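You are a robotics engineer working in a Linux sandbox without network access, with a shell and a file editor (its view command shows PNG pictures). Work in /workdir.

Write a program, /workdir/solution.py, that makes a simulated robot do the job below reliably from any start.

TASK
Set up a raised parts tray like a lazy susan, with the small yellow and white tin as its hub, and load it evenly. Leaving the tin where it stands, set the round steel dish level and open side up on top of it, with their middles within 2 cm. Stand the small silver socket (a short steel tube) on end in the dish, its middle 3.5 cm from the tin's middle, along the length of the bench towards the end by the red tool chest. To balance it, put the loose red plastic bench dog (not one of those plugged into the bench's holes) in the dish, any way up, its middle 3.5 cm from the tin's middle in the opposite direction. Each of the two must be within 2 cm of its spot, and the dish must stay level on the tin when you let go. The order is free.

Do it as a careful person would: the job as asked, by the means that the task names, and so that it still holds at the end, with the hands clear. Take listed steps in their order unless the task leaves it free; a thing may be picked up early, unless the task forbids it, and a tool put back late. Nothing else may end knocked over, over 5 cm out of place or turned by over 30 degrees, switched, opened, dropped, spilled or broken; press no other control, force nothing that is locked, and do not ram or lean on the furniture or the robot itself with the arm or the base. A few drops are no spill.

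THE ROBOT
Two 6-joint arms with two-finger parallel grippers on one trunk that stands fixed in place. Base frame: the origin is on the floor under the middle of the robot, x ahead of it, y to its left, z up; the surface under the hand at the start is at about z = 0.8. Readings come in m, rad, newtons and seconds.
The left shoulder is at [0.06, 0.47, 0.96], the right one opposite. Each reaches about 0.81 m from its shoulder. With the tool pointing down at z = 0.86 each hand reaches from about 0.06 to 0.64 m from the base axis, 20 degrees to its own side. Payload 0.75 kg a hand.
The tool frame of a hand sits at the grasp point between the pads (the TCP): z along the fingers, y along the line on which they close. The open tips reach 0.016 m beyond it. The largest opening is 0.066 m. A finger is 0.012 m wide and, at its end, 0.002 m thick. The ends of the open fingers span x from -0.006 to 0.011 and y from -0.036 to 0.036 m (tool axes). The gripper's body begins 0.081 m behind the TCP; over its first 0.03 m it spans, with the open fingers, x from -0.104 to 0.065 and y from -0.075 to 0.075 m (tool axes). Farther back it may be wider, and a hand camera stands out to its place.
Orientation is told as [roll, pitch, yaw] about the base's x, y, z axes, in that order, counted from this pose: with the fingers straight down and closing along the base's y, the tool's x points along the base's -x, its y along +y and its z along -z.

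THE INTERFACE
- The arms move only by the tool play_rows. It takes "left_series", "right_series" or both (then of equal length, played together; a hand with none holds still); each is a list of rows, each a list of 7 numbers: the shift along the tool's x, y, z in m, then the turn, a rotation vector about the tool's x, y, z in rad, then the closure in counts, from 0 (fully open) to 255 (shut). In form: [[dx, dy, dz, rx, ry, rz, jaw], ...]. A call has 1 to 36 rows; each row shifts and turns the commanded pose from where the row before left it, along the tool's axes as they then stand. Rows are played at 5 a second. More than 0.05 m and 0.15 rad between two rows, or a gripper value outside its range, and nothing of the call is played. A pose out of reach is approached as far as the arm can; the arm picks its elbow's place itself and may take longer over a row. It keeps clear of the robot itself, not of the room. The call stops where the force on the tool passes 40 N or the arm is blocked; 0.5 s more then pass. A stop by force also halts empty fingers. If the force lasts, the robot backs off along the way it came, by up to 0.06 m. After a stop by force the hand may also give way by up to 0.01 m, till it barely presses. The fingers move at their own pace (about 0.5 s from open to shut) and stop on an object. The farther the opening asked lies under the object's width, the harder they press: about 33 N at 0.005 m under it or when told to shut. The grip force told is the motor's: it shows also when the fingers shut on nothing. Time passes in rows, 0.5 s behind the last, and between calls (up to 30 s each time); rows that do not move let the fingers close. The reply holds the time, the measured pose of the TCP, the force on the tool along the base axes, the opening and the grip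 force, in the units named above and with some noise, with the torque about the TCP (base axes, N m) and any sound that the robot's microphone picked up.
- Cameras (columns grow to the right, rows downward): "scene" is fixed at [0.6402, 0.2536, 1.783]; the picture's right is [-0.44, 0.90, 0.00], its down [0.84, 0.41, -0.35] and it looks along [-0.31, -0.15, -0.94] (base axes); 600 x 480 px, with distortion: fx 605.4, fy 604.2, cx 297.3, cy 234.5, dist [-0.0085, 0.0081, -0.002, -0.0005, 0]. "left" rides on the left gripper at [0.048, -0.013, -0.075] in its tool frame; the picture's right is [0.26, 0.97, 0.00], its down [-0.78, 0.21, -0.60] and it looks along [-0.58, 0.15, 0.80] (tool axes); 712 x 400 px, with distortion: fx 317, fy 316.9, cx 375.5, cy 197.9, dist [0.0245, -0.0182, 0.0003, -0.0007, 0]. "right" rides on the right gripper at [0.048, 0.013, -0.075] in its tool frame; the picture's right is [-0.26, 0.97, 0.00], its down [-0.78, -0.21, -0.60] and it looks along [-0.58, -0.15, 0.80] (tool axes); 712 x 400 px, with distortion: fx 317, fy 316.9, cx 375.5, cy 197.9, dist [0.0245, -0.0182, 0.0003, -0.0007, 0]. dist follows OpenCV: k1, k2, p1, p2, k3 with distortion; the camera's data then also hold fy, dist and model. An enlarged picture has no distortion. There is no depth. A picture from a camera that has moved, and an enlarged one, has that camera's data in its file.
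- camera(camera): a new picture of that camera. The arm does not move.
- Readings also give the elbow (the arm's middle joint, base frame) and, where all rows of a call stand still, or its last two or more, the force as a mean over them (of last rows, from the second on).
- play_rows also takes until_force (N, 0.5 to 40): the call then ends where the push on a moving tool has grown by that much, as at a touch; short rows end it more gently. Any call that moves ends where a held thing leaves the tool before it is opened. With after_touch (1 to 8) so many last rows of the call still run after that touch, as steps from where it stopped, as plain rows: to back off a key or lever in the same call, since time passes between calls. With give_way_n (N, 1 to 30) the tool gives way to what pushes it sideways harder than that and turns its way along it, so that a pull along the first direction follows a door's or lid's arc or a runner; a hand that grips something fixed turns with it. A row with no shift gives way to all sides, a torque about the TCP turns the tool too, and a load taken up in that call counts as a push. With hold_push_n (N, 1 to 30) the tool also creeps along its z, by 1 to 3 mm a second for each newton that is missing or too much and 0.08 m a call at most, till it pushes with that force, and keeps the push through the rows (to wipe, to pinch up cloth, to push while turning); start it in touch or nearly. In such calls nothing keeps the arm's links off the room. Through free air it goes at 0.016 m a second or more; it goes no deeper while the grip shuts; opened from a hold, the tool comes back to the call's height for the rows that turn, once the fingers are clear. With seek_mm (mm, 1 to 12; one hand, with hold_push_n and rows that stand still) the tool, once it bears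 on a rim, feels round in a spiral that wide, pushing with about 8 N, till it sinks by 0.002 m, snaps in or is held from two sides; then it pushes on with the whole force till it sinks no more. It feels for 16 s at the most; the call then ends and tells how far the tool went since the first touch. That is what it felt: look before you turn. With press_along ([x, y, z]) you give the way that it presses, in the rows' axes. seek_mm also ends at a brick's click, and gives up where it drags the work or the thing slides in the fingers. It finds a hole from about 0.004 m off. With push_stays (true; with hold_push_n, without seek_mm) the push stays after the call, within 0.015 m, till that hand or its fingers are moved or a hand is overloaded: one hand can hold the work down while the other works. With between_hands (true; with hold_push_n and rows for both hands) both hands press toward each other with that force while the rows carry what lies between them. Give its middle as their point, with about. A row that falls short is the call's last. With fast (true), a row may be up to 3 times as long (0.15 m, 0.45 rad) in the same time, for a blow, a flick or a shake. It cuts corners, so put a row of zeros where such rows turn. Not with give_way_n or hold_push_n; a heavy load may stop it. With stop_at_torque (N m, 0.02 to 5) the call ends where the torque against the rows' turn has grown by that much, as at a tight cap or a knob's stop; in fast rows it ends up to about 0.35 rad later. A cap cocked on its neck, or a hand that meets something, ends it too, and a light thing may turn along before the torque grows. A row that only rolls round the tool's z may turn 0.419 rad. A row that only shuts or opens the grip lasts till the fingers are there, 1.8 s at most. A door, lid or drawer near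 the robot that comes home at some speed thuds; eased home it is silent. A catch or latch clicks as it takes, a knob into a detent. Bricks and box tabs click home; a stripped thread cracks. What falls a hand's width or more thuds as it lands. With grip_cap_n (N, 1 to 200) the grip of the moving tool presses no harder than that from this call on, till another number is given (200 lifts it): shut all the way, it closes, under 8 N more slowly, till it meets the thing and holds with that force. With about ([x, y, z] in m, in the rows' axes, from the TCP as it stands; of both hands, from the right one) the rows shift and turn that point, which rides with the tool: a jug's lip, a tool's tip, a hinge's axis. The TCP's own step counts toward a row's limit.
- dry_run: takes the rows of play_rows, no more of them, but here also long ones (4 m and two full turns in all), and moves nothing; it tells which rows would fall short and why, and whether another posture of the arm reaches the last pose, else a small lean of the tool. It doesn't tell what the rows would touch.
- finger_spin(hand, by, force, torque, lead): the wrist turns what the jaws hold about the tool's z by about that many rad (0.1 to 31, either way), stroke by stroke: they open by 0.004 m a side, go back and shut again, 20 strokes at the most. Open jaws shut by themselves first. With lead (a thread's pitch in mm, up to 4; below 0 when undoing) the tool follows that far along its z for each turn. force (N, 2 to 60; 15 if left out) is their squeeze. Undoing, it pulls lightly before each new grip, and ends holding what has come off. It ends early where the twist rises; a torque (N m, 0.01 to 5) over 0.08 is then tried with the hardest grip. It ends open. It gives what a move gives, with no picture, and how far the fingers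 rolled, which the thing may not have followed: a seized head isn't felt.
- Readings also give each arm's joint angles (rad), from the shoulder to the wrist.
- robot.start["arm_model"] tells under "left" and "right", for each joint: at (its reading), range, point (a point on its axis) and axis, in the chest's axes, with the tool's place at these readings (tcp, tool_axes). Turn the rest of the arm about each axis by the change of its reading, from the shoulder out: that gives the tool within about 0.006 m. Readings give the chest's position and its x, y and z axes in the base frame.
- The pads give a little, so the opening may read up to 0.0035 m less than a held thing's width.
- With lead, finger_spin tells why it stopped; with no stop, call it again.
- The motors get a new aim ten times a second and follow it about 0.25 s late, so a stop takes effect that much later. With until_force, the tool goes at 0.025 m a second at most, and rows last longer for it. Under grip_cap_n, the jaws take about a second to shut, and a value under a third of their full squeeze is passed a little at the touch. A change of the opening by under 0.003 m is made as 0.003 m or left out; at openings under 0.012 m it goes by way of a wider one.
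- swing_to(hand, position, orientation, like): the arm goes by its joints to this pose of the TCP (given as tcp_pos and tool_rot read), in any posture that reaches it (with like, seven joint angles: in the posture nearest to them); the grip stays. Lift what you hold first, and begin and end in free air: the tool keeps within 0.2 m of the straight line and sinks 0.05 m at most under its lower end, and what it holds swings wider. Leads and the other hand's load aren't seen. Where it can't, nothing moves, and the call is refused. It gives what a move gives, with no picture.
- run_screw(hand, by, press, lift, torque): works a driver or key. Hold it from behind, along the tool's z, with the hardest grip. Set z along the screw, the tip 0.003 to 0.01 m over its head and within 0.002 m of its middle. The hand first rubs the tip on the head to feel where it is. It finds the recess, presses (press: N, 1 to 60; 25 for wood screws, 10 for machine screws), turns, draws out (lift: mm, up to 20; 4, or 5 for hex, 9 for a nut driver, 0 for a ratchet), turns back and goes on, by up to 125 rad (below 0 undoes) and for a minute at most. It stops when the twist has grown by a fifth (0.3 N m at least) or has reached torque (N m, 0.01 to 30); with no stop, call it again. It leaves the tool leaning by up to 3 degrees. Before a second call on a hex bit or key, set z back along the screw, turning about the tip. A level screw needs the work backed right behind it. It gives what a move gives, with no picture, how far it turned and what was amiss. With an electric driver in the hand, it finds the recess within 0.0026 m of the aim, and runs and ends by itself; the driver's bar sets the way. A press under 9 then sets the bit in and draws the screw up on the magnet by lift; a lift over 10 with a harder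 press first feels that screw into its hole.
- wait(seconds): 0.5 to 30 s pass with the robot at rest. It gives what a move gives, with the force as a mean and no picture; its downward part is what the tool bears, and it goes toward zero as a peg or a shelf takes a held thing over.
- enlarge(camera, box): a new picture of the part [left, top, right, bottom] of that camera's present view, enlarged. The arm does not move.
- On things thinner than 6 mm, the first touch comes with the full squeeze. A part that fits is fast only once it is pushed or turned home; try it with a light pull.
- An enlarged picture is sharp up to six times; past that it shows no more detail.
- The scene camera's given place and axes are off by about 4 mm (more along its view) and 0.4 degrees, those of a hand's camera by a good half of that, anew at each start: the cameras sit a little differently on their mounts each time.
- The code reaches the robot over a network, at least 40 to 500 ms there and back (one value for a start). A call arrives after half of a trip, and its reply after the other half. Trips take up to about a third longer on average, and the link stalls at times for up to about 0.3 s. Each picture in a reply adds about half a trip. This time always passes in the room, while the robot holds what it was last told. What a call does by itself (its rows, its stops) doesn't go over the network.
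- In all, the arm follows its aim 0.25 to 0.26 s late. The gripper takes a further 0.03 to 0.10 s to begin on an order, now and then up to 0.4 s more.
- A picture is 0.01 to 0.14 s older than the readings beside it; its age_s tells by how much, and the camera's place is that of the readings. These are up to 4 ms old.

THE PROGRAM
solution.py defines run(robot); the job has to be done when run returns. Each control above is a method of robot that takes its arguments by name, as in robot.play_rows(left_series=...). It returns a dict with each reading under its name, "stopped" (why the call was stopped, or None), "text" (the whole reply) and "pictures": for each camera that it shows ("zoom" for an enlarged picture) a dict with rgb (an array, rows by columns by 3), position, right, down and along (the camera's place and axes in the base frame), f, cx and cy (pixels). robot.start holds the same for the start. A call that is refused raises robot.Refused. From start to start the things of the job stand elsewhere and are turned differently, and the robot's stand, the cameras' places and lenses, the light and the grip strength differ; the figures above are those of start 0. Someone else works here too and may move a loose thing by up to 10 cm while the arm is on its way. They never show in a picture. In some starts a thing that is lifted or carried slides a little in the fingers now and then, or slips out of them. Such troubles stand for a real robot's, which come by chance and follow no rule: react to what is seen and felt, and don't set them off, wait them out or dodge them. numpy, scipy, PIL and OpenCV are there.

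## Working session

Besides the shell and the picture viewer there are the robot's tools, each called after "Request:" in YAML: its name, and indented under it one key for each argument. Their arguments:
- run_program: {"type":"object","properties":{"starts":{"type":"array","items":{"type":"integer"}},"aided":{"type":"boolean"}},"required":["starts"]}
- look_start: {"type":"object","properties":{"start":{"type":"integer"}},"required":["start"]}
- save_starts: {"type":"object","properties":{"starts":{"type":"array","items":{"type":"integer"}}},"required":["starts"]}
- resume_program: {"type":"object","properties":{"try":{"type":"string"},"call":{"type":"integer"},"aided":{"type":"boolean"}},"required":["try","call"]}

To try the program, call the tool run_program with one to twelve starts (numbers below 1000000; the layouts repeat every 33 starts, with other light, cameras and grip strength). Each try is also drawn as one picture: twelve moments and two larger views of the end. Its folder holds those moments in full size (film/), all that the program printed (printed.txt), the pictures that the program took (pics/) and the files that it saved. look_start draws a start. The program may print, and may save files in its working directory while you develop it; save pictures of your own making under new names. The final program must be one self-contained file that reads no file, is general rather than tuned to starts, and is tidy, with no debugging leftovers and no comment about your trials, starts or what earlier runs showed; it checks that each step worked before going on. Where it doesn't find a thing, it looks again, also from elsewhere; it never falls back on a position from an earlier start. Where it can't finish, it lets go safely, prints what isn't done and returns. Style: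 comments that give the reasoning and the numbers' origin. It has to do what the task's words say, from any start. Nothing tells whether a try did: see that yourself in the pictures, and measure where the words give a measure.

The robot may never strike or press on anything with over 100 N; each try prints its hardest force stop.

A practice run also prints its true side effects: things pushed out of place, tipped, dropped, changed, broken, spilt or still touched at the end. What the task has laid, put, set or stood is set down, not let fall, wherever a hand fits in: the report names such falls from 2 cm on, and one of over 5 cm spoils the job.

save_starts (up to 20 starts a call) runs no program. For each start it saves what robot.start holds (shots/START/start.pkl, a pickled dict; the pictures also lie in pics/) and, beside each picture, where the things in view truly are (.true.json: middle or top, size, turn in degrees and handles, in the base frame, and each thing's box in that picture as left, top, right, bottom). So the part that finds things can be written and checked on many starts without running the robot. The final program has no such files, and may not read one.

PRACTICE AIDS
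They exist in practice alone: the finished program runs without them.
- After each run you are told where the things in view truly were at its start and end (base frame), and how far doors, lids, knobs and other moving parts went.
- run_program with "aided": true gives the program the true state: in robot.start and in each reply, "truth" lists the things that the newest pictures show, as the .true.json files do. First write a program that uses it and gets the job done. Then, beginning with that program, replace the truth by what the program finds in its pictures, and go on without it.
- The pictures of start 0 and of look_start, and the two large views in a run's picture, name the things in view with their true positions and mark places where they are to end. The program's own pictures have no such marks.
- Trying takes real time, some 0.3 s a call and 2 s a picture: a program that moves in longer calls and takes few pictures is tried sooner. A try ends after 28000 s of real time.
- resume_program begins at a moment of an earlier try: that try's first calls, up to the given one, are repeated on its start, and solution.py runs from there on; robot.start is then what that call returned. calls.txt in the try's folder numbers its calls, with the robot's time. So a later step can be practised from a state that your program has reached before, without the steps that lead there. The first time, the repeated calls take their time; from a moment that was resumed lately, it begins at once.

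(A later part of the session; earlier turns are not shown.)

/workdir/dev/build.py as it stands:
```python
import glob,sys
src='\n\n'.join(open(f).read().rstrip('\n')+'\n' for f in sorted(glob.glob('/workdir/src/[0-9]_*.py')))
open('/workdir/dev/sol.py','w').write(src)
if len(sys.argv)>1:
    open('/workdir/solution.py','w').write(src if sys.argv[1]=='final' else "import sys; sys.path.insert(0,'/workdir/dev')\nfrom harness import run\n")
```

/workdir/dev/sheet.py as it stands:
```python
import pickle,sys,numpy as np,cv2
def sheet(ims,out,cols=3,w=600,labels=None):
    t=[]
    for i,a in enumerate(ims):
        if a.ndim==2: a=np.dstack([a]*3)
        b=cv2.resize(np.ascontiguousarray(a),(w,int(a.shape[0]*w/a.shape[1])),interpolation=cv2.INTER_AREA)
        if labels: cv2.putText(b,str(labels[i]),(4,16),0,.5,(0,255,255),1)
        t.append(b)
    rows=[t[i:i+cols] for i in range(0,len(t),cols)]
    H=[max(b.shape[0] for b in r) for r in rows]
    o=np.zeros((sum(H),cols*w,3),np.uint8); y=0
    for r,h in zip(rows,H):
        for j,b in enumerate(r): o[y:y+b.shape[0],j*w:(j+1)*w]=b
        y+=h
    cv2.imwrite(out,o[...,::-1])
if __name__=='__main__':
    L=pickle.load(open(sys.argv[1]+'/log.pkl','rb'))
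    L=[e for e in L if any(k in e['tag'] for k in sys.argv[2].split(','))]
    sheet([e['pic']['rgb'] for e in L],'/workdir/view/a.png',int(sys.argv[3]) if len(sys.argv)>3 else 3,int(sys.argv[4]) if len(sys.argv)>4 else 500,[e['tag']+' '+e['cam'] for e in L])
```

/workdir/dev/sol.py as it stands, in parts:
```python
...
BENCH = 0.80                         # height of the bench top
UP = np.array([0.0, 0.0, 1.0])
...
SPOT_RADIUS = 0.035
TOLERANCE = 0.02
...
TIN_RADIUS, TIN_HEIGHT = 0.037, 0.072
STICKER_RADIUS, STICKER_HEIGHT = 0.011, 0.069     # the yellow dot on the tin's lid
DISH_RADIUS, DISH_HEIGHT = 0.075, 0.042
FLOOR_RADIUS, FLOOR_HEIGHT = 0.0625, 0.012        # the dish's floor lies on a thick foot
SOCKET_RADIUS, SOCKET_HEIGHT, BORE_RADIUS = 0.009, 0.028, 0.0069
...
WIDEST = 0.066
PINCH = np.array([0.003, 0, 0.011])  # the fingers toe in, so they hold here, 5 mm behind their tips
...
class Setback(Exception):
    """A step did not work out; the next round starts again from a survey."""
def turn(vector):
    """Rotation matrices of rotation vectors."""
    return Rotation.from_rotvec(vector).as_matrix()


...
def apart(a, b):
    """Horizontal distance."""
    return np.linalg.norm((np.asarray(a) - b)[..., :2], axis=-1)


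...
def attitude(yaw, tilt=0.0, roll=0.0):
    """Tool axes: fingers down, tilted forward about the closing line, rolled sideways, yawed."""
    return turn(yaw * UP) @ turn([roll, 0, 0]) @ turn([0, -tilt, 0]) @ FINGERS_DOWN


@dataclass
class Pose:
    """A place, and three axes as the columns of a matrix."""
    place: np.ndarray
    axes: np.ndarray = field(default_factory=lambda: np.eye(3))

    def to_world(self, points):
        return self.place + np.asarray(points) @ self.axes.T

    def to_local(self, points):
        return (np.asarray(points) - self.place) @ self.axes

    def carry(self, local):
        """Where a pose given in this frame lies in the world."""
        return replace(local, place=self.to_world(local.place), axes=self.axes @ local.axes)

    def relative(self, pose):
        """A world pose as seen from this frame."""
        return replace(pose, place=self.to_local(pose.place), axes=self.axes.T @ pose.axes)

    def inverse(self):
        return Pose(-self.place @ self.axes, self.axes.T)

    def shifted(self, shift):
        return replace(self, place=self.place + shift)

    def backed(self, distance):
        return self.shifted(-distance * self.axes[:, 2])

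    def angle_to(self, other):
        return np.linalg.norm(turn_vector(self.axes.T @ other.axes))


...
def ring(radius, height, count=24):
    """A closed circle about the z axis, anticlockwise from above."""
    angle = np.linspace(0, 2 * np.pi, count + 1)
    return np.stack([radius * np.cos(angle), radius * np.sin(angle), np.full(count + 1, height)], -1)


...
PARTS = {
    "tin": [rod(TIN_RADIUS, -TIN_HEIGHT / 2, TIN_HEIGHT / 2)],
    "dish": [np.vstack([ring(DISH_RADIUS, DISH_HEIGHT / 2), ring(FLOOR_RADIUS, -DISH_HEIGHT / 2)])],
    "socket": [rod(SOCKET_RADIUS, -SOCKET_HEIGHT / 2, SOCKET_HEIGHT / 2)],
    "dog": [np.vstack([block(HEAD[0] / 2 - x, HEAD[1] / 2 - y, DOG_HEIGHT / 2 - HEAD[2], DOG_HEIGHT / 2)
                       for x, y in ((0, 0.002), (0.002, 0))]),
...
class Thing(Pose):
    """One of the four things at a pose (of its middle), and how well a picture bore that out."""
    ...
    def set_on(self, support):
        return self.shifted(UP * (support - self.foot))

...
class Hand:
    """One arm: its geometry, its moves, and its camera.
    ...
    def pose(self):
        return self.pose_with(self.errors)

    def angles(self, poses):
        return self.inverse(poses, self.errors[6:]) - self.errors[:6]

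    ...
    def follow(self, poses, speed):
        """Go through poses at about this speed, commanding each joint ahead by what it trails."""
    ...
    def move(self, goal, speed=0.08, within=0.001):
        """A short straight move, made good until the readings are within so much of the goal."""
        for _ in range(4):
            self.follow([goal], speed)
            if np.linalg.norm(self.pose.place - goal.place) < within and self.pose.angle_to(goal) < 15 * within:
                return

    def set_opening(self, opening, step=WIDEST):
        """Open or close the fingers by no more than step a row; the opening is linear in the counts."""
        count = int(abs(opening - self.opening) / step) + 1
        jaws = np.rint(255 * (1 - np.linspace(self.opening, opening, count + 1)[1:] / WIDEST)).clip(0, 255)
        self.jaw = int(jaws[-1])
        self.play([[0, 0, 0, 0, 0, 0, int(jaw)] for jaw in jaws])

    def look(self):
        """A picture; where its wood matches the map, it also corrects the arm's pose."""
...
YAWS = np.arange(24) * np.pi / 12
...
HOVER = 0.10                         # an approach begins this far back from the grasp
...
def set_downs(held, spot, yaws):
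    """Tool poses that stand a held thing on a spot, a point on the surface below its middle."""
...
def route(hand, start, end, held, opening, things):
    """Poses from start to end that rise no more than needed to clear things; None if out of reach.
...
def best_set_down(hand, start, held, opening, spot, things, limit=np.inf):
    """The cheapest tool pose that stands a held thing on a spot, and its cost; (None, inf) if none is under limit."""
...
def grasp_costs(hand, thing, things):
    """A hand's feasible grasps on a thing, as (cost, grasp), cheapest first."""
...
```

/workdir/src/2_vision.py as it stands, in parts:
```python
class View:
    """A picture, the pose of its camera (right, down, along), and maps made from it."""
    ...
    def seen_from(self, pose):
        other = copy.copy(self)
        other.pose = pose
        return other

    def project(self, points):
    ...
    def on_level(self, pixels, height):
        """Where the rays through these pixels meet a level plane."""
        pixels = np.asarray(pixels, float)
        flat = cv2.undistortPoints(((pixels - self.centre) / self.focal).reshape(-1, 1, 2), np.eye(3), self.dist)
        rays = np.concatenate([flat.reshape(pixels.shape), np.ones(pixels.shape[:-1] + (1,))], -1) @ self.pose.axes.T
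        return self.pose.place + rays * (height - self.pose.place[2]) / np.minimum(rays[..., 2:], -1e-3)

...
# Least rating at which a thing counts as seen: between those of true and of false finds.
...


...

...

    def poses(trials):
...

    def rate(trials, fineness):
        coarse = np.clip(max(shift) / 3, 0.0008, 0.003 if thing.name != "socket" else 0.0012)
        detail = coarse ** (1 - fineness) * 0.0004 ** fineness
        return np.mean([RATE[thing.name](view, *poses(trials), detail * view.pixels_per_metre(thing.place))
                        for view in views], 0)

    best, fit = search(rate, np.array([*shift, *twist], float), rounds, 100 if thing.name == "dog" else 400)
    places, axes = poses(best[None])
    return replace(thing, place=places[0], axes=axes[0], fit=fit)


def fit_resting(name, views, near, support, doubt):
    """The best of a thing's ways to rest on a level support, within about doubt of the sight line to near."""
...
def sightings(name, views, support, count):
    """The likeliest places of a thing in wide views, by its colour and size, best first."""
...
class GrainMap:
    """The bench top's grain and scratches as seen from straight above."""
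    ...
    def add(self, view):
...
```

```bash
cd /workdir && python - <<'EOF'
p='src/2_vision.py'; s=open(p).read()
s=s.replace('''def refine(thing, views, shift, twist=(0, 0, 0), frame=np.eye(3), rounds=9):
    """Fit a thing to pictures. shift and twist: how far it may be off along and about the frame's axes."""
    def poses(trials):
        return thing.place + trials[:, :3] @ frame.T, turn(trials[:, 3:] @ frame.T) @ thing.axes
''','''def refine(thing, views, shift, twist=(0, 0, 0), pivot=None, rounds=9):
    """Fit a thing to pictures. shift and twist: how far it may be off along and about the pivot's axes."""
    pivot = pivot or Pose(thing.place)

    def poses(trials):
        turns = turn(trials[:, 3:] @ pivot.axes.T)
        return pivot.to_world(trials[:, :3]) + turns @ (thing.place - pivot.place), turns @ thing.axes
''')
open(p,'w').write(s)
p='src/4_plan.py'; s=open(p).read()
a=s.index('@dataclass\nclass Plan:')
s=s[:a]+'''@dataclass
class Plan:
    hand: Hand
    thing: Thing
    grasp: Grasp
    spot: np.ndarray
    cost: float
    final: bool = True               # False where the spot is only a halt on the bench


def best_plan(hands, thing, spot, things):
    """The cheapest way for one of these hands to take a thing to a spot, or None."""
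    best = None
    for hand in hands:
        for cost, grasp in grasp_costs(hand, thing, things)[:40]:
            limit = (best.cost if best else np.inf) - cost
            if limit > 0:
                tool, more = best_set_down(hand, grasp.tool.shifted(0.02 * UP), grasp.tool.relative(thing),
                                           grasp.opening, spot, things, limit)
                if tool:
                    best = Plan(hand, thing, grasp, spot, cost + more)
    return best
'''
open(p,'w').write(s)
EOF
cat > src/5_job.py <<'EOF'
# The robot stands at the bench's long edge, and the red tool chest is at the end on its left.
TO_CHEST = np.array([0.0, 1.0, 0.0])
OFFSETS = {"dish": 0 * TO_CHEST, "socket": SPOT_RADIUS * TO_CHEST, "dog": -SPOT_RADIUS * TO_CHEST}
LOADS = ("socket", "dog")


class Job:
    def __init__(self, robot):
        self.robot = robot
        self.overview = View(robot.start["pictures"]["scene"])
        self.grain = GrainMap()
        self.hands = [Hand(robot, side, self.grain) for side in ("left", "right")]
        self.things = {}                 # each thing as last seen
        self.close_ups = {}              # the scene camera's last close-up of each

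    def others(self, name):
        return [thing for thing in self.things.values() if thing.name != name]

    def spot(self, name):
        """Where a thing belongs: the point of the tin's top or the dish's floor under its middle."""
        tin = self.things["tin"]
        return tin.place + OFFSETS[name] + UP * (TIN_HEIGHT / 2 + (name != "dish") * FLOOR_HEIGHT)

    def is_done(self, name):
        """Whether a thing is at its spot, with 6 mm of the tolerance kept for the error of measuring it."""
        thing, spot = self.things[name], self.spot(name)
        return (apart(thing.place, spot) < TOLERANCE - 0.006 and abs(thing.foot - spot[2]) < 0.01
                and (name == "dog" or thing.lean < 0.1))

    # Finding things

    def enlarge(self, centre, factor):
        size = np.array([self.overview.width, self.overview.height])
        box = np.rint(size / factor)
        corner = np.clip(np.rint(centre - box / 2), 0, size - box)
        return View(self.robot.enlarge(camera="scene", box=[int(v) for v in (*corner, *corner + box)])["pictures"]["zoom"])

    def tiles(self):
        """Threefold enlargements of the bench within reach; they also go into the grain map."""
        size = np.array([self.overview.width, self.overview.height])
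        views = []
        for i, j in np.ndindex(3, 3):
            pixels = (np.array(list(np.ndindex(5, 5))) / 4 + (i, j)) * size / 3
            x, y, _ = self.overview.on_level(pixels, BENCH).T
            if np.any((x > 0.28) & (x < 0.7) & (np.abs(y) < 0.65)):
                views.append(self.enlarge(pixels.mean(0), 2.9))
                self.grain.add(views[-1])
        return views

    def supports(self, name, view, near):
        """The heights of the surfaces that a thing seen towards near may stand on."""
        below = self.things.get("tin" if name == "dish" else "dish") if name != "tin" else None
        if below:
            height = below.top if name == "dish" else below.foot + FLOOR_HEIGHT
            if apart(view.on_level(view.project(near), height + 0.02), below.place) < FLOOR_RADIUS:
                return [height]
        return [BENCH]

    def inspect(self, name, near):
        """The best fit of a thing in a new close-up of a place."""
        view = self.enlarge(self.overview.project(near), 3.5 if name == "dish" else 6)
        thing = max((fit_resting(name, [view], near, support, 0.005) for support in self.supports(name, view, near)),
                    key=lambda thing: thing.fit)
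        if thing.fit > SEEN[name]:
            self.close_ups[name] = view
        return thing

    def survey(self):
        """Find all four things afresh: first where they last were, then anywhere."""
        tiles = None
        for name in ("dish", "tin", "socket", "dog"):
            if name == "tin" and self.things["dish"].foot > BENCH + 0.03:
                continue                 # it is under the dish
            found = [self.inspect(name, self.things[name].place)] if name in self.things else []
            if not found or found[0].fit < SEEN[name]:
                tiles = tiles or self.tiles()
                for near in sightings(name, tiles, BENCH, 6):
                    found.append(self.inspect(name, near))
                    if found[-1].fit > SURE[name]:
                        break
            best = max(found, key=lambda thing: thing.fit, default=None)
            if not best or best.fit < SEEN[name]:
                raise Setback(f"the {name} is not to be seen")
            self.things[name] = best

    # Choosing the next move

    def next_plan(self):
        for name in ("dish",) + LOADS:
            if not self.is_done(name):
                plan = best_plan(self.hands, self.things[name], self.spot(name), self.others(name))
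                if not plan:
                    raise Setback(f"no hand can take the {name} to its spot")
                return plan
        return None

    # Moving

    def travel(self, hand, goal, speed=0.2):
        things = self.others(hand.held.name if hand.held else None)
        poses = route(hand, hand.pose, goal, hand.held, hand.opening, things)
        if poses:
            hand.follow(poses, speed)
        elif hand.held:
            raise Setback(f"there is no way for the {hand.held.name}")
        else:
            raise Setback(f"there is no way for the {hand.side} hand")

    def park(self, hand):
        """Fold an arm back over the platform, out of the scene camera's view and the other arm's way."""
        inward = -np.sign(hand.shoulder[1])
        rest = Pose(hand.shoulder + [0, 0.25 * inward, 0.09], attitude(inward * np.pi / 2))
        if apart(hand.pose.place, rest.place) > 0.04:
            self.travel(hand, rest)

    def watch(self, hand, thing):
        """Look at a resting thing again; it must still be where it was."""
        twist = (0, 0, 0.08 if thing.name == "dog" or thing.lean > 0.5 else 0)
        seen = refine(thing, [hand.look()], (0.003, 0.003, 0), twist)
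        if seen.fit < SEEN[thing.name] or apart(seen.place, thing.place) > 0.008:
            raise Setback(f"the {thing.name} is not where it was")
        self.things[thing.name] = seen
        return seen

    def pick(self, plan):
        hand, name = plan.hand, plan.thing.name
        hand.set_opening(WIDEST)
        self.travel(hand, plan.grasp.tool.backed(HOVER))
        view = hand.look()
        if not hand.located:
            raise Setback(f"the {hand.side} hand's picture does not match the bench")

        # Seen from two sides, the way the thing rests is certain; and the arm's errors are now known.
        thing = fit_resting(name, [self.close_ups[name], view], plan.thing.place, plan.thing.foot, 0.003)
        thing = self.watch(hand, thing)
        plan = best_plan([hand], thing, plan.spot, self.others(name))
        if not plan:
            raise Setback(f"the {hand.side} hand cannot take the {name}")
        grip = thing.relative(plan.grasp.tool)
        hand.set_opening(plan.grasp.opening)
        self.travel(hand, plan.grasp.tool.backed(0.06), 0.1)
        for distance in (0.03, 0):
            thing = self.watch(hand, thing)
            hand.move(thing.carry(grip).backed(distance), 0.05)
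        thing = self.watch(hand, thing)
        if np.linalg.norm(hand.pose.place - thing.carry(grip).place) > 0.002:
            hand.move(thing.carry(grip), 0.03)

        # Closing slowly, the first finger to touch slides the thing to the middle and does not tip it.
        hand.set_opening(plan.grasp.width, 0.004)
        hand.set_opening(0)
        if abs(hand.opening - plan.grasp.width) > 0.006:
            raise Setback(f"the fingers have not closed on the {name}")
        thing = self.watch(hand, thing)
        hand.held = hand.pose.relative(thing)
        hand.follow([hand.pose.shifted(0.02 * UP)], 0.05)
        self.check_hold(hand)
        return plan

    def check_hold(self, hand):
        """Measure how the held thing sits in the fingers now."""
        view = hand.look()
        pinch = hand.pose.carry(Pose(PINCH))
        twist = (0.08, 0.08, 0.02) if hand.held.name == "dish" else (0.02, 0.08, 0.02)
        seen = refine(hand.pose.carry(hand.held), [view], (0.002, 0.001, 0.003), twist, pinch, 14)
        if seen.fit < SEEN[seen.name]:
            raise Setback(f"the {seen.name} is not in the fingers as it was")
        hand.held = hand.pose.relative(seen)
        return view

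    def set_down(self, hand, spot, opening):
        name = hand.held.name
        tool, _ = best_set_down(hand, hand.pose, hand.held, opening, spot, self.others(name))
        if not tool:
            raise Setback(f"the {hand.side} hand cannot set the {name} down")
        self.travel(hand, tool.shifted(0.02 * UP), 0.12)
        for height in (0.007, -0.001):
            self.check_hold(hand)
            tool = min(set_downs(hand.held, spot, YAWS), key=tool.angle_to)
            hand.move(tool.shifted(height * UP), 0.03)
        self.check_hold(hand)
        self.things[name] = hand.pose.carry(hand.held).set_on(spot[2])
        hand.held = None
        hand.set_opening(opening, 0.004)
        hand.follow([hand.pose.backed(distance) for distance in (0.01, 0.03, 0.06)], 0.06)

    def run(self):
        for _ in range(5):
            try:
                for hand in self.hands:
                    self.park(hand)
                self.survey()
                plan = self.next_plan()
                if not plan:
                    print("The dish is on the tin, with the socket and the dog at their spots.")
                    return
                plan = self.pick(plan)
                self.set_down(plan.hand, plan.spot, plan.grasp.opening)
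            except Setback as setback:
                print(f"Setback: {setback}.")
                for hand in self.hands:
                    if hand.held:
                        return
                    if hand.pose.place[2] < 1.0:
                        hand.set_opening(min(WIDEST, hand.opening + 0.01))
                        hand.follow([hand.pose.backed(0.06)], 0.06)


def run(robot):
    Job(robot).run()
EOF
python - <<'EOF'
p='/workdir/src/2_vision.py'; s=open(p).read()
s=s.replace('''SEEN = {"dish": 0.35, "tin": 0.35, "socket": 0.33, "dog": 0.72}
''','''SEEN = {"dish": 0.25, "tin": 0.3, "socket": 0.3, "dog": 0.6}
SURE = {"dish": 0.45, "tin": 0.45, "socket": 0.7, "dog": 0.85}
''')
open(p,'w').write(s)
EOF
cat > dev/harness.py <<'EOF'
"""Runs dev/sol.py with recording: trace.txt (text), log.pkl (pictures, fits, truth)."""
import sys, os, time, pickle, traceback, shutil, importlib.util
import numpy as np, cv2
shutil.copy('/workdir/dev/sol.py','sol_used.txt')
spec=importlib.util.spec_from_file_location('sol','/workdir/dev/sol.py'); sol=importlib.util.module_from_spec(spec); sys.modules['sol']=sol; spec.loader.exec_module(sol)
from sol import *
np.set_printoptions(precision=1,suppress=True,linewidth=200)
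N=dict(dish='steel parts dish',tin='small wax polish tin',socket='thirteen millimetre socket',dog='bench dog')
LOG=[]; OUT=open('trace.txt','w'); S=dict(truth={},t=0,pic=0,calls=0,depth=0)
def say(*a): print(f"[{S['t']:5.1f} c{S['calls']} p{S['pic']}]",*a,file=OUT,flush=True)
def mm(v): return np.round(np.asarray(v)*1e3,1)
class Rec:
    def __init__(s,robot): s.r=robot; s.start=robot.start; s.Refused=robot.Refused; s.note(robot.start)
    def note(s,r):
        S['t']=r.get('time',S['t'])
        for t in r.get('truth',[]): S['truth'][t['name']]=dict(t,at=S['pic'])
    def __getattr__(s,name):
        def call(**kw):
            r=getattr(s.r,name)(**kw); S['calls']+=1
            if r.get('pictures'):
                S['pic']+=1; k,p=next(iter(r['pictures'].items()))
                s.note(r); LOG.append(dict(kind='pic',n=S['pic'],cam=kw.get('camera'),zoom=k=='zoom',pic=dict(p,rgb=cv2.imencode('.png',np.asarray(p['rgb']))[1]),truth=dict(S['truth']),t=S['t']))
            else: s.note(r)
            if r.get('stopped'): say('STOPPED',r['stopped'])
            for line in r['text'].split('\n'):
                if 'sound' in line or 'heard' in line: say('SOUND',line)
            return r
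        return call
def truth(name):
    t=S['truth'].get(N[name]); return t
def tdesc(th):
    t=truth(th.name)
    o=f"{th.name} fit {th.fit:.2f} at {mm(th.place)} foot {mm(th.foot)} lean {np.degrees(th.lean):.1f}"
    if t: o+=f" | true{'' if t['at']==S['pic'] else '(old)'} d {mm(th.place-t['centre'])} foot {t['foot_top_z'][0]*1e3:.0f} tilt {t['tilt']}"
    return o
def wrap(obj,name,after,before=None):
    f=getattr(obj,name)
    def g(*a,**k):
        b=before(*a,**k) if before else None
        r=f(*a,**k); after(r,b,*a,**k); return r
    setattr(obj,name,g)
def rec_fit(th,tag,views): LOG.append(dict(kind='fit',n=S['pic'],tag=tag,name=th.name,place=th.place,axes=th.axes,fit=th.fit,cam=(views[-1].pose.place,views[-1].pose.axes)))
def enter(*a,**k): S['depth']+=1
def a_rest(r,b,name,views,*a,**k): S['depth']-=1; say('  rest',tdesc(r)); rec_fit(r,'rest',views)
def a_ref(r,b,thing,views,*a,**k):
    if not S['depth']: say('  fit',tdesc(r),'moved',mm(r.place-thing.place),f'{np.degrees(r.angle_to(thing)):.1f}'); rec_fit(r,'fit',views)
wrap(sol,'fit_resting',a_rest,enter); wrap(sol,'refine',a_ref)
def a_look(r,b,h,*a,**k):
    say(f' look {h.side} located {h.located} pose {mm(h.pose.place)} jump {mm(h.pose.place-b.place)} {np.degrees(h.pose.angle_to(b)):.1f}deg errors {mm(h.errors)}')
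    LOG.append(dict(kind='look',n=S['pic'],side=h.side,located=h.located,pose=(h.pose.place,h.pose.axes),mount=(h.mount.place,h.mount.axes),opening=h.opening,joints=h.joints,errors=h.errors,held=h.held and (h.held.name,h.held.place,h.held.axes)))
wrap(Hand,'look',a_look,lambda h,*a,**k:h.pose)
def a_follow(r,b,h,poses,*a,**k):
    say(f' follow {h.side} n {len(poses)} to {mm(poses[-1].place)} err {mm(h.pose.place-poses[-1].place)} {np.degrees(h.pose.angle_to(poses[-1])):.1f}deg q {np.round(h.joints,2).tolist()} trail {mm(h.trail)}')
    LOG.append(dict(kind='move',side=h.side,before=b,goal=h.angles(poses),joints=h.joints,trail=h.trail,held=h.held and h.held.name))
wrap(Hand,'follow',a_follow,lambda h,*a,**k:(h.joints,h.trail))
wrap(Hand,'set_opening',lambda r,b,h,o,*a,**k:say(f' jaw {h.side} {o*1e3:.0f} -> {h.opening*1e3:.1f} force {h.squeeze}'))
def a_hold(r,b,job,h,*a,**k):
    if h.held: say(f'  held {mm(h.held.place)} axis {np.round(h.held.axes[:,2],3).tolist()} width {h.opening*1e3:.1f}')
wrap(Job,'check_hold',a_hold)
def a_plan(p,b,job):
    if p: say(f'PLAN {p.thing.name} {p.hand.side} cost {p.cost:.2f} final {p.final} spot {mm(p.spot)} tilt {np.degrees(np.arccos(-p.grasp.tool.axes[2,2])):.0f} width {p.grasp.width}')
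wrap(Job,'next_plan',a_plan)
for n in ('survey','pick','set_down'): wrap(Job,n,lambda *a,**k:None,lambda *a,n=n,**k:say(n.upper()))
def both(*a): say('PRINT',*a); print(*a)
sol.print=both
def run(robot):
    t=time.time(); c=time.process_time()
    try:
        if os.path.exists('/workdir/dev/scenario.py'):
            g=dict(globals()); exec(open('/workdir/dev/scenario.py').read(),g); g['scenario'](Rec(robot))
        else: sol.run(Rec(robot))
    except Exception: say(traceback.format_exc()); print(traceback.format_exc()[-600:])
    finally:
        pickle.dump(LOG,open('log.pkl','wb')); print(f"sim {S['t']:.0f}s real {time.time()-t:.0f}s cpu {time.process_time()-c:.0f}s pics {S['pic']}")
EOF
cat > dev/show.py <<'EOF'
"""show.py RUN n,n,a-b [cols] [width]: the logged pictures with the fits drawn in."""
import sys; sys.path.insert(0,'/workdir/dev')
from sol import *
import pickle,glob
from sheet import sheet
def load(run):
    d=run if run.startswith('runs') else sorted(glob.glob(f'/workdir/runs/{run}*'))[-1]
    return pickle.load(open(d+'/log.pkl','rb'))
def picture(e): return dict(e['pic'],rgb=cv2.imdecode(e['pic']['rgb'],1))
def draw(im,v,th,col=(0,255,0)):
    if th.name=='dish': L=[ring(DISH_RADIUS,DISH_HEIGHT/2-.0005,90),ring(FLOOR_RADIUS,FLOOR_HEIGHT-DISH_HEIGHT/2,90)]
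    elif th.name=='tin': L=[ring(TIN_RADIUS,TIN_HEIGHT/2,60),ring(STICKER_RADIUS,STICKER_HEIGHT-TIN_HEIGHT/2)]
    elif th.name=='socket': L=[ring(SOCKET_RADIUS,h*SOCKET_HEIGHT/2) for h in(1,-1)]
    else: L=[]
    P=[v.project(th.to_world(l)) for l in L] or [cv2.convexHull(v.project(th.to_world(p)).astype(np.float32)) for p in PARTS['dog']]
    for p in P: cv2.polylines(im,[np.clip(p*16,-1e6,1e6).astype(np.int32)],True,col,1,16,4)
def numbers(a): return [n for part in a.split(',') for n in (range(int(part.split('-')[0]),int(part.split('-')[-1])+1))]
if __name__=='__main__':
    L=load(sys.argv[1]); ims=[];lab=[]
    for n in numbers(sys.argv[2]):
        e=[e for e in L if e['kind']=='pic' and e['n']==n]
        if not e: continue
        v=View(picture(e[0])); im=np.uint8(255*(v.rgb/255)**.75); t=str(n)
        for f in [f for f in L if f['kind']=='fit' and f['n']==n][-3:]:
            draw(im,v.seen_from(Pose(*f['cam'])),Thing(f['place'],f['axes'],f['name'])); t+=f" {f['name']} {f['fit']:.2f}"
        ims.append(im); lab.append(t)
    sheet(ims,'/workdir/view/a.png',int(sys.argv[3]) if len(sys.argv)>3 else 3,int(sys.argv[4]) if len(sys.argv)>4 else 500,lab)
EOF
python dev/build.py stub && cat solution.py
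```

```text
import sys; sys.path.insert(0,'/workdir/dev')
from harness import run
```

Request:
run_program:
  starts: [2]
  aided: true

```text
start 2: the program ran to its end; ended at 158 s after 127 calls; force stops 1, the hardest at 40 N; side effects: dog is still touched; picture: runs/007_start2/film.png
truly, at the start (base frame, m): steel parts dish middle [0.434, 0.326, 0.821], turned -11.0 degrees; small wax polish tin middle [0.335, 0.044, 0.836], turned -90.0 degrees; thirteen millimetre socket middle [0.491, -0.207, 0.814], turned 2.0 degrees; bench dog middle [0.453, -0.124, 0.82], turned -46.0 degrees; left vice crank middle [0.353, -0.001, 0.739], turned to 0.0 degrees (shut -144.0, open 4680.0); marker cap middle [0.605, 0.215, 0.81], turned 5.0 degrees; marker pen middle [0.6, 0.266, 0.809], turned 5.0 degrees; vice jaw middle [0.676, -0.317, 0.789], slid to 0.0 (shut -0.002, open 0.065)
truly, at the end (base frame, m): steel parts dish middle [0.326, 0.033, 0.893], turned -39.0 degrees; small wax polish tin middle [0.337, 0.043, 0.836], turned -90.0 degrees; thirteen millimetre socket middle [0.337, 0.079, 0.9], turned -85.0 degrees; bench dog middle [0.342, 0.011, 0.909], turned 30.0 degrees; left vice crank middle [0.353, -0.001, 0.739], turned to 0.0 degrees (shut -144.0, open 4680.0); marker cap middle [0.605, 0.215, 0.81], turned 5.0 degrees; marker pen middle [0.6, 0.266, 0.809], turned 5.0 degrees
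truly, parts that move: left vice crank turns from -144 (shut) to 4680 (open) degrees: 0 at the start, 0 to 0 on the way, 0 at the end; vice jaw slides from -2 (shut) to 65 (open) mm: 0 at the start, 0 to 0 on the way, 0 at the end
Setback: the right arm was stopped: stopped in row 2 (right hand): the force on the tool passed its limit at 40 N (the readings are from after the stop); the commanded pose is now the measured one.
sim 158s real 215s cpu 30s pics 46
```

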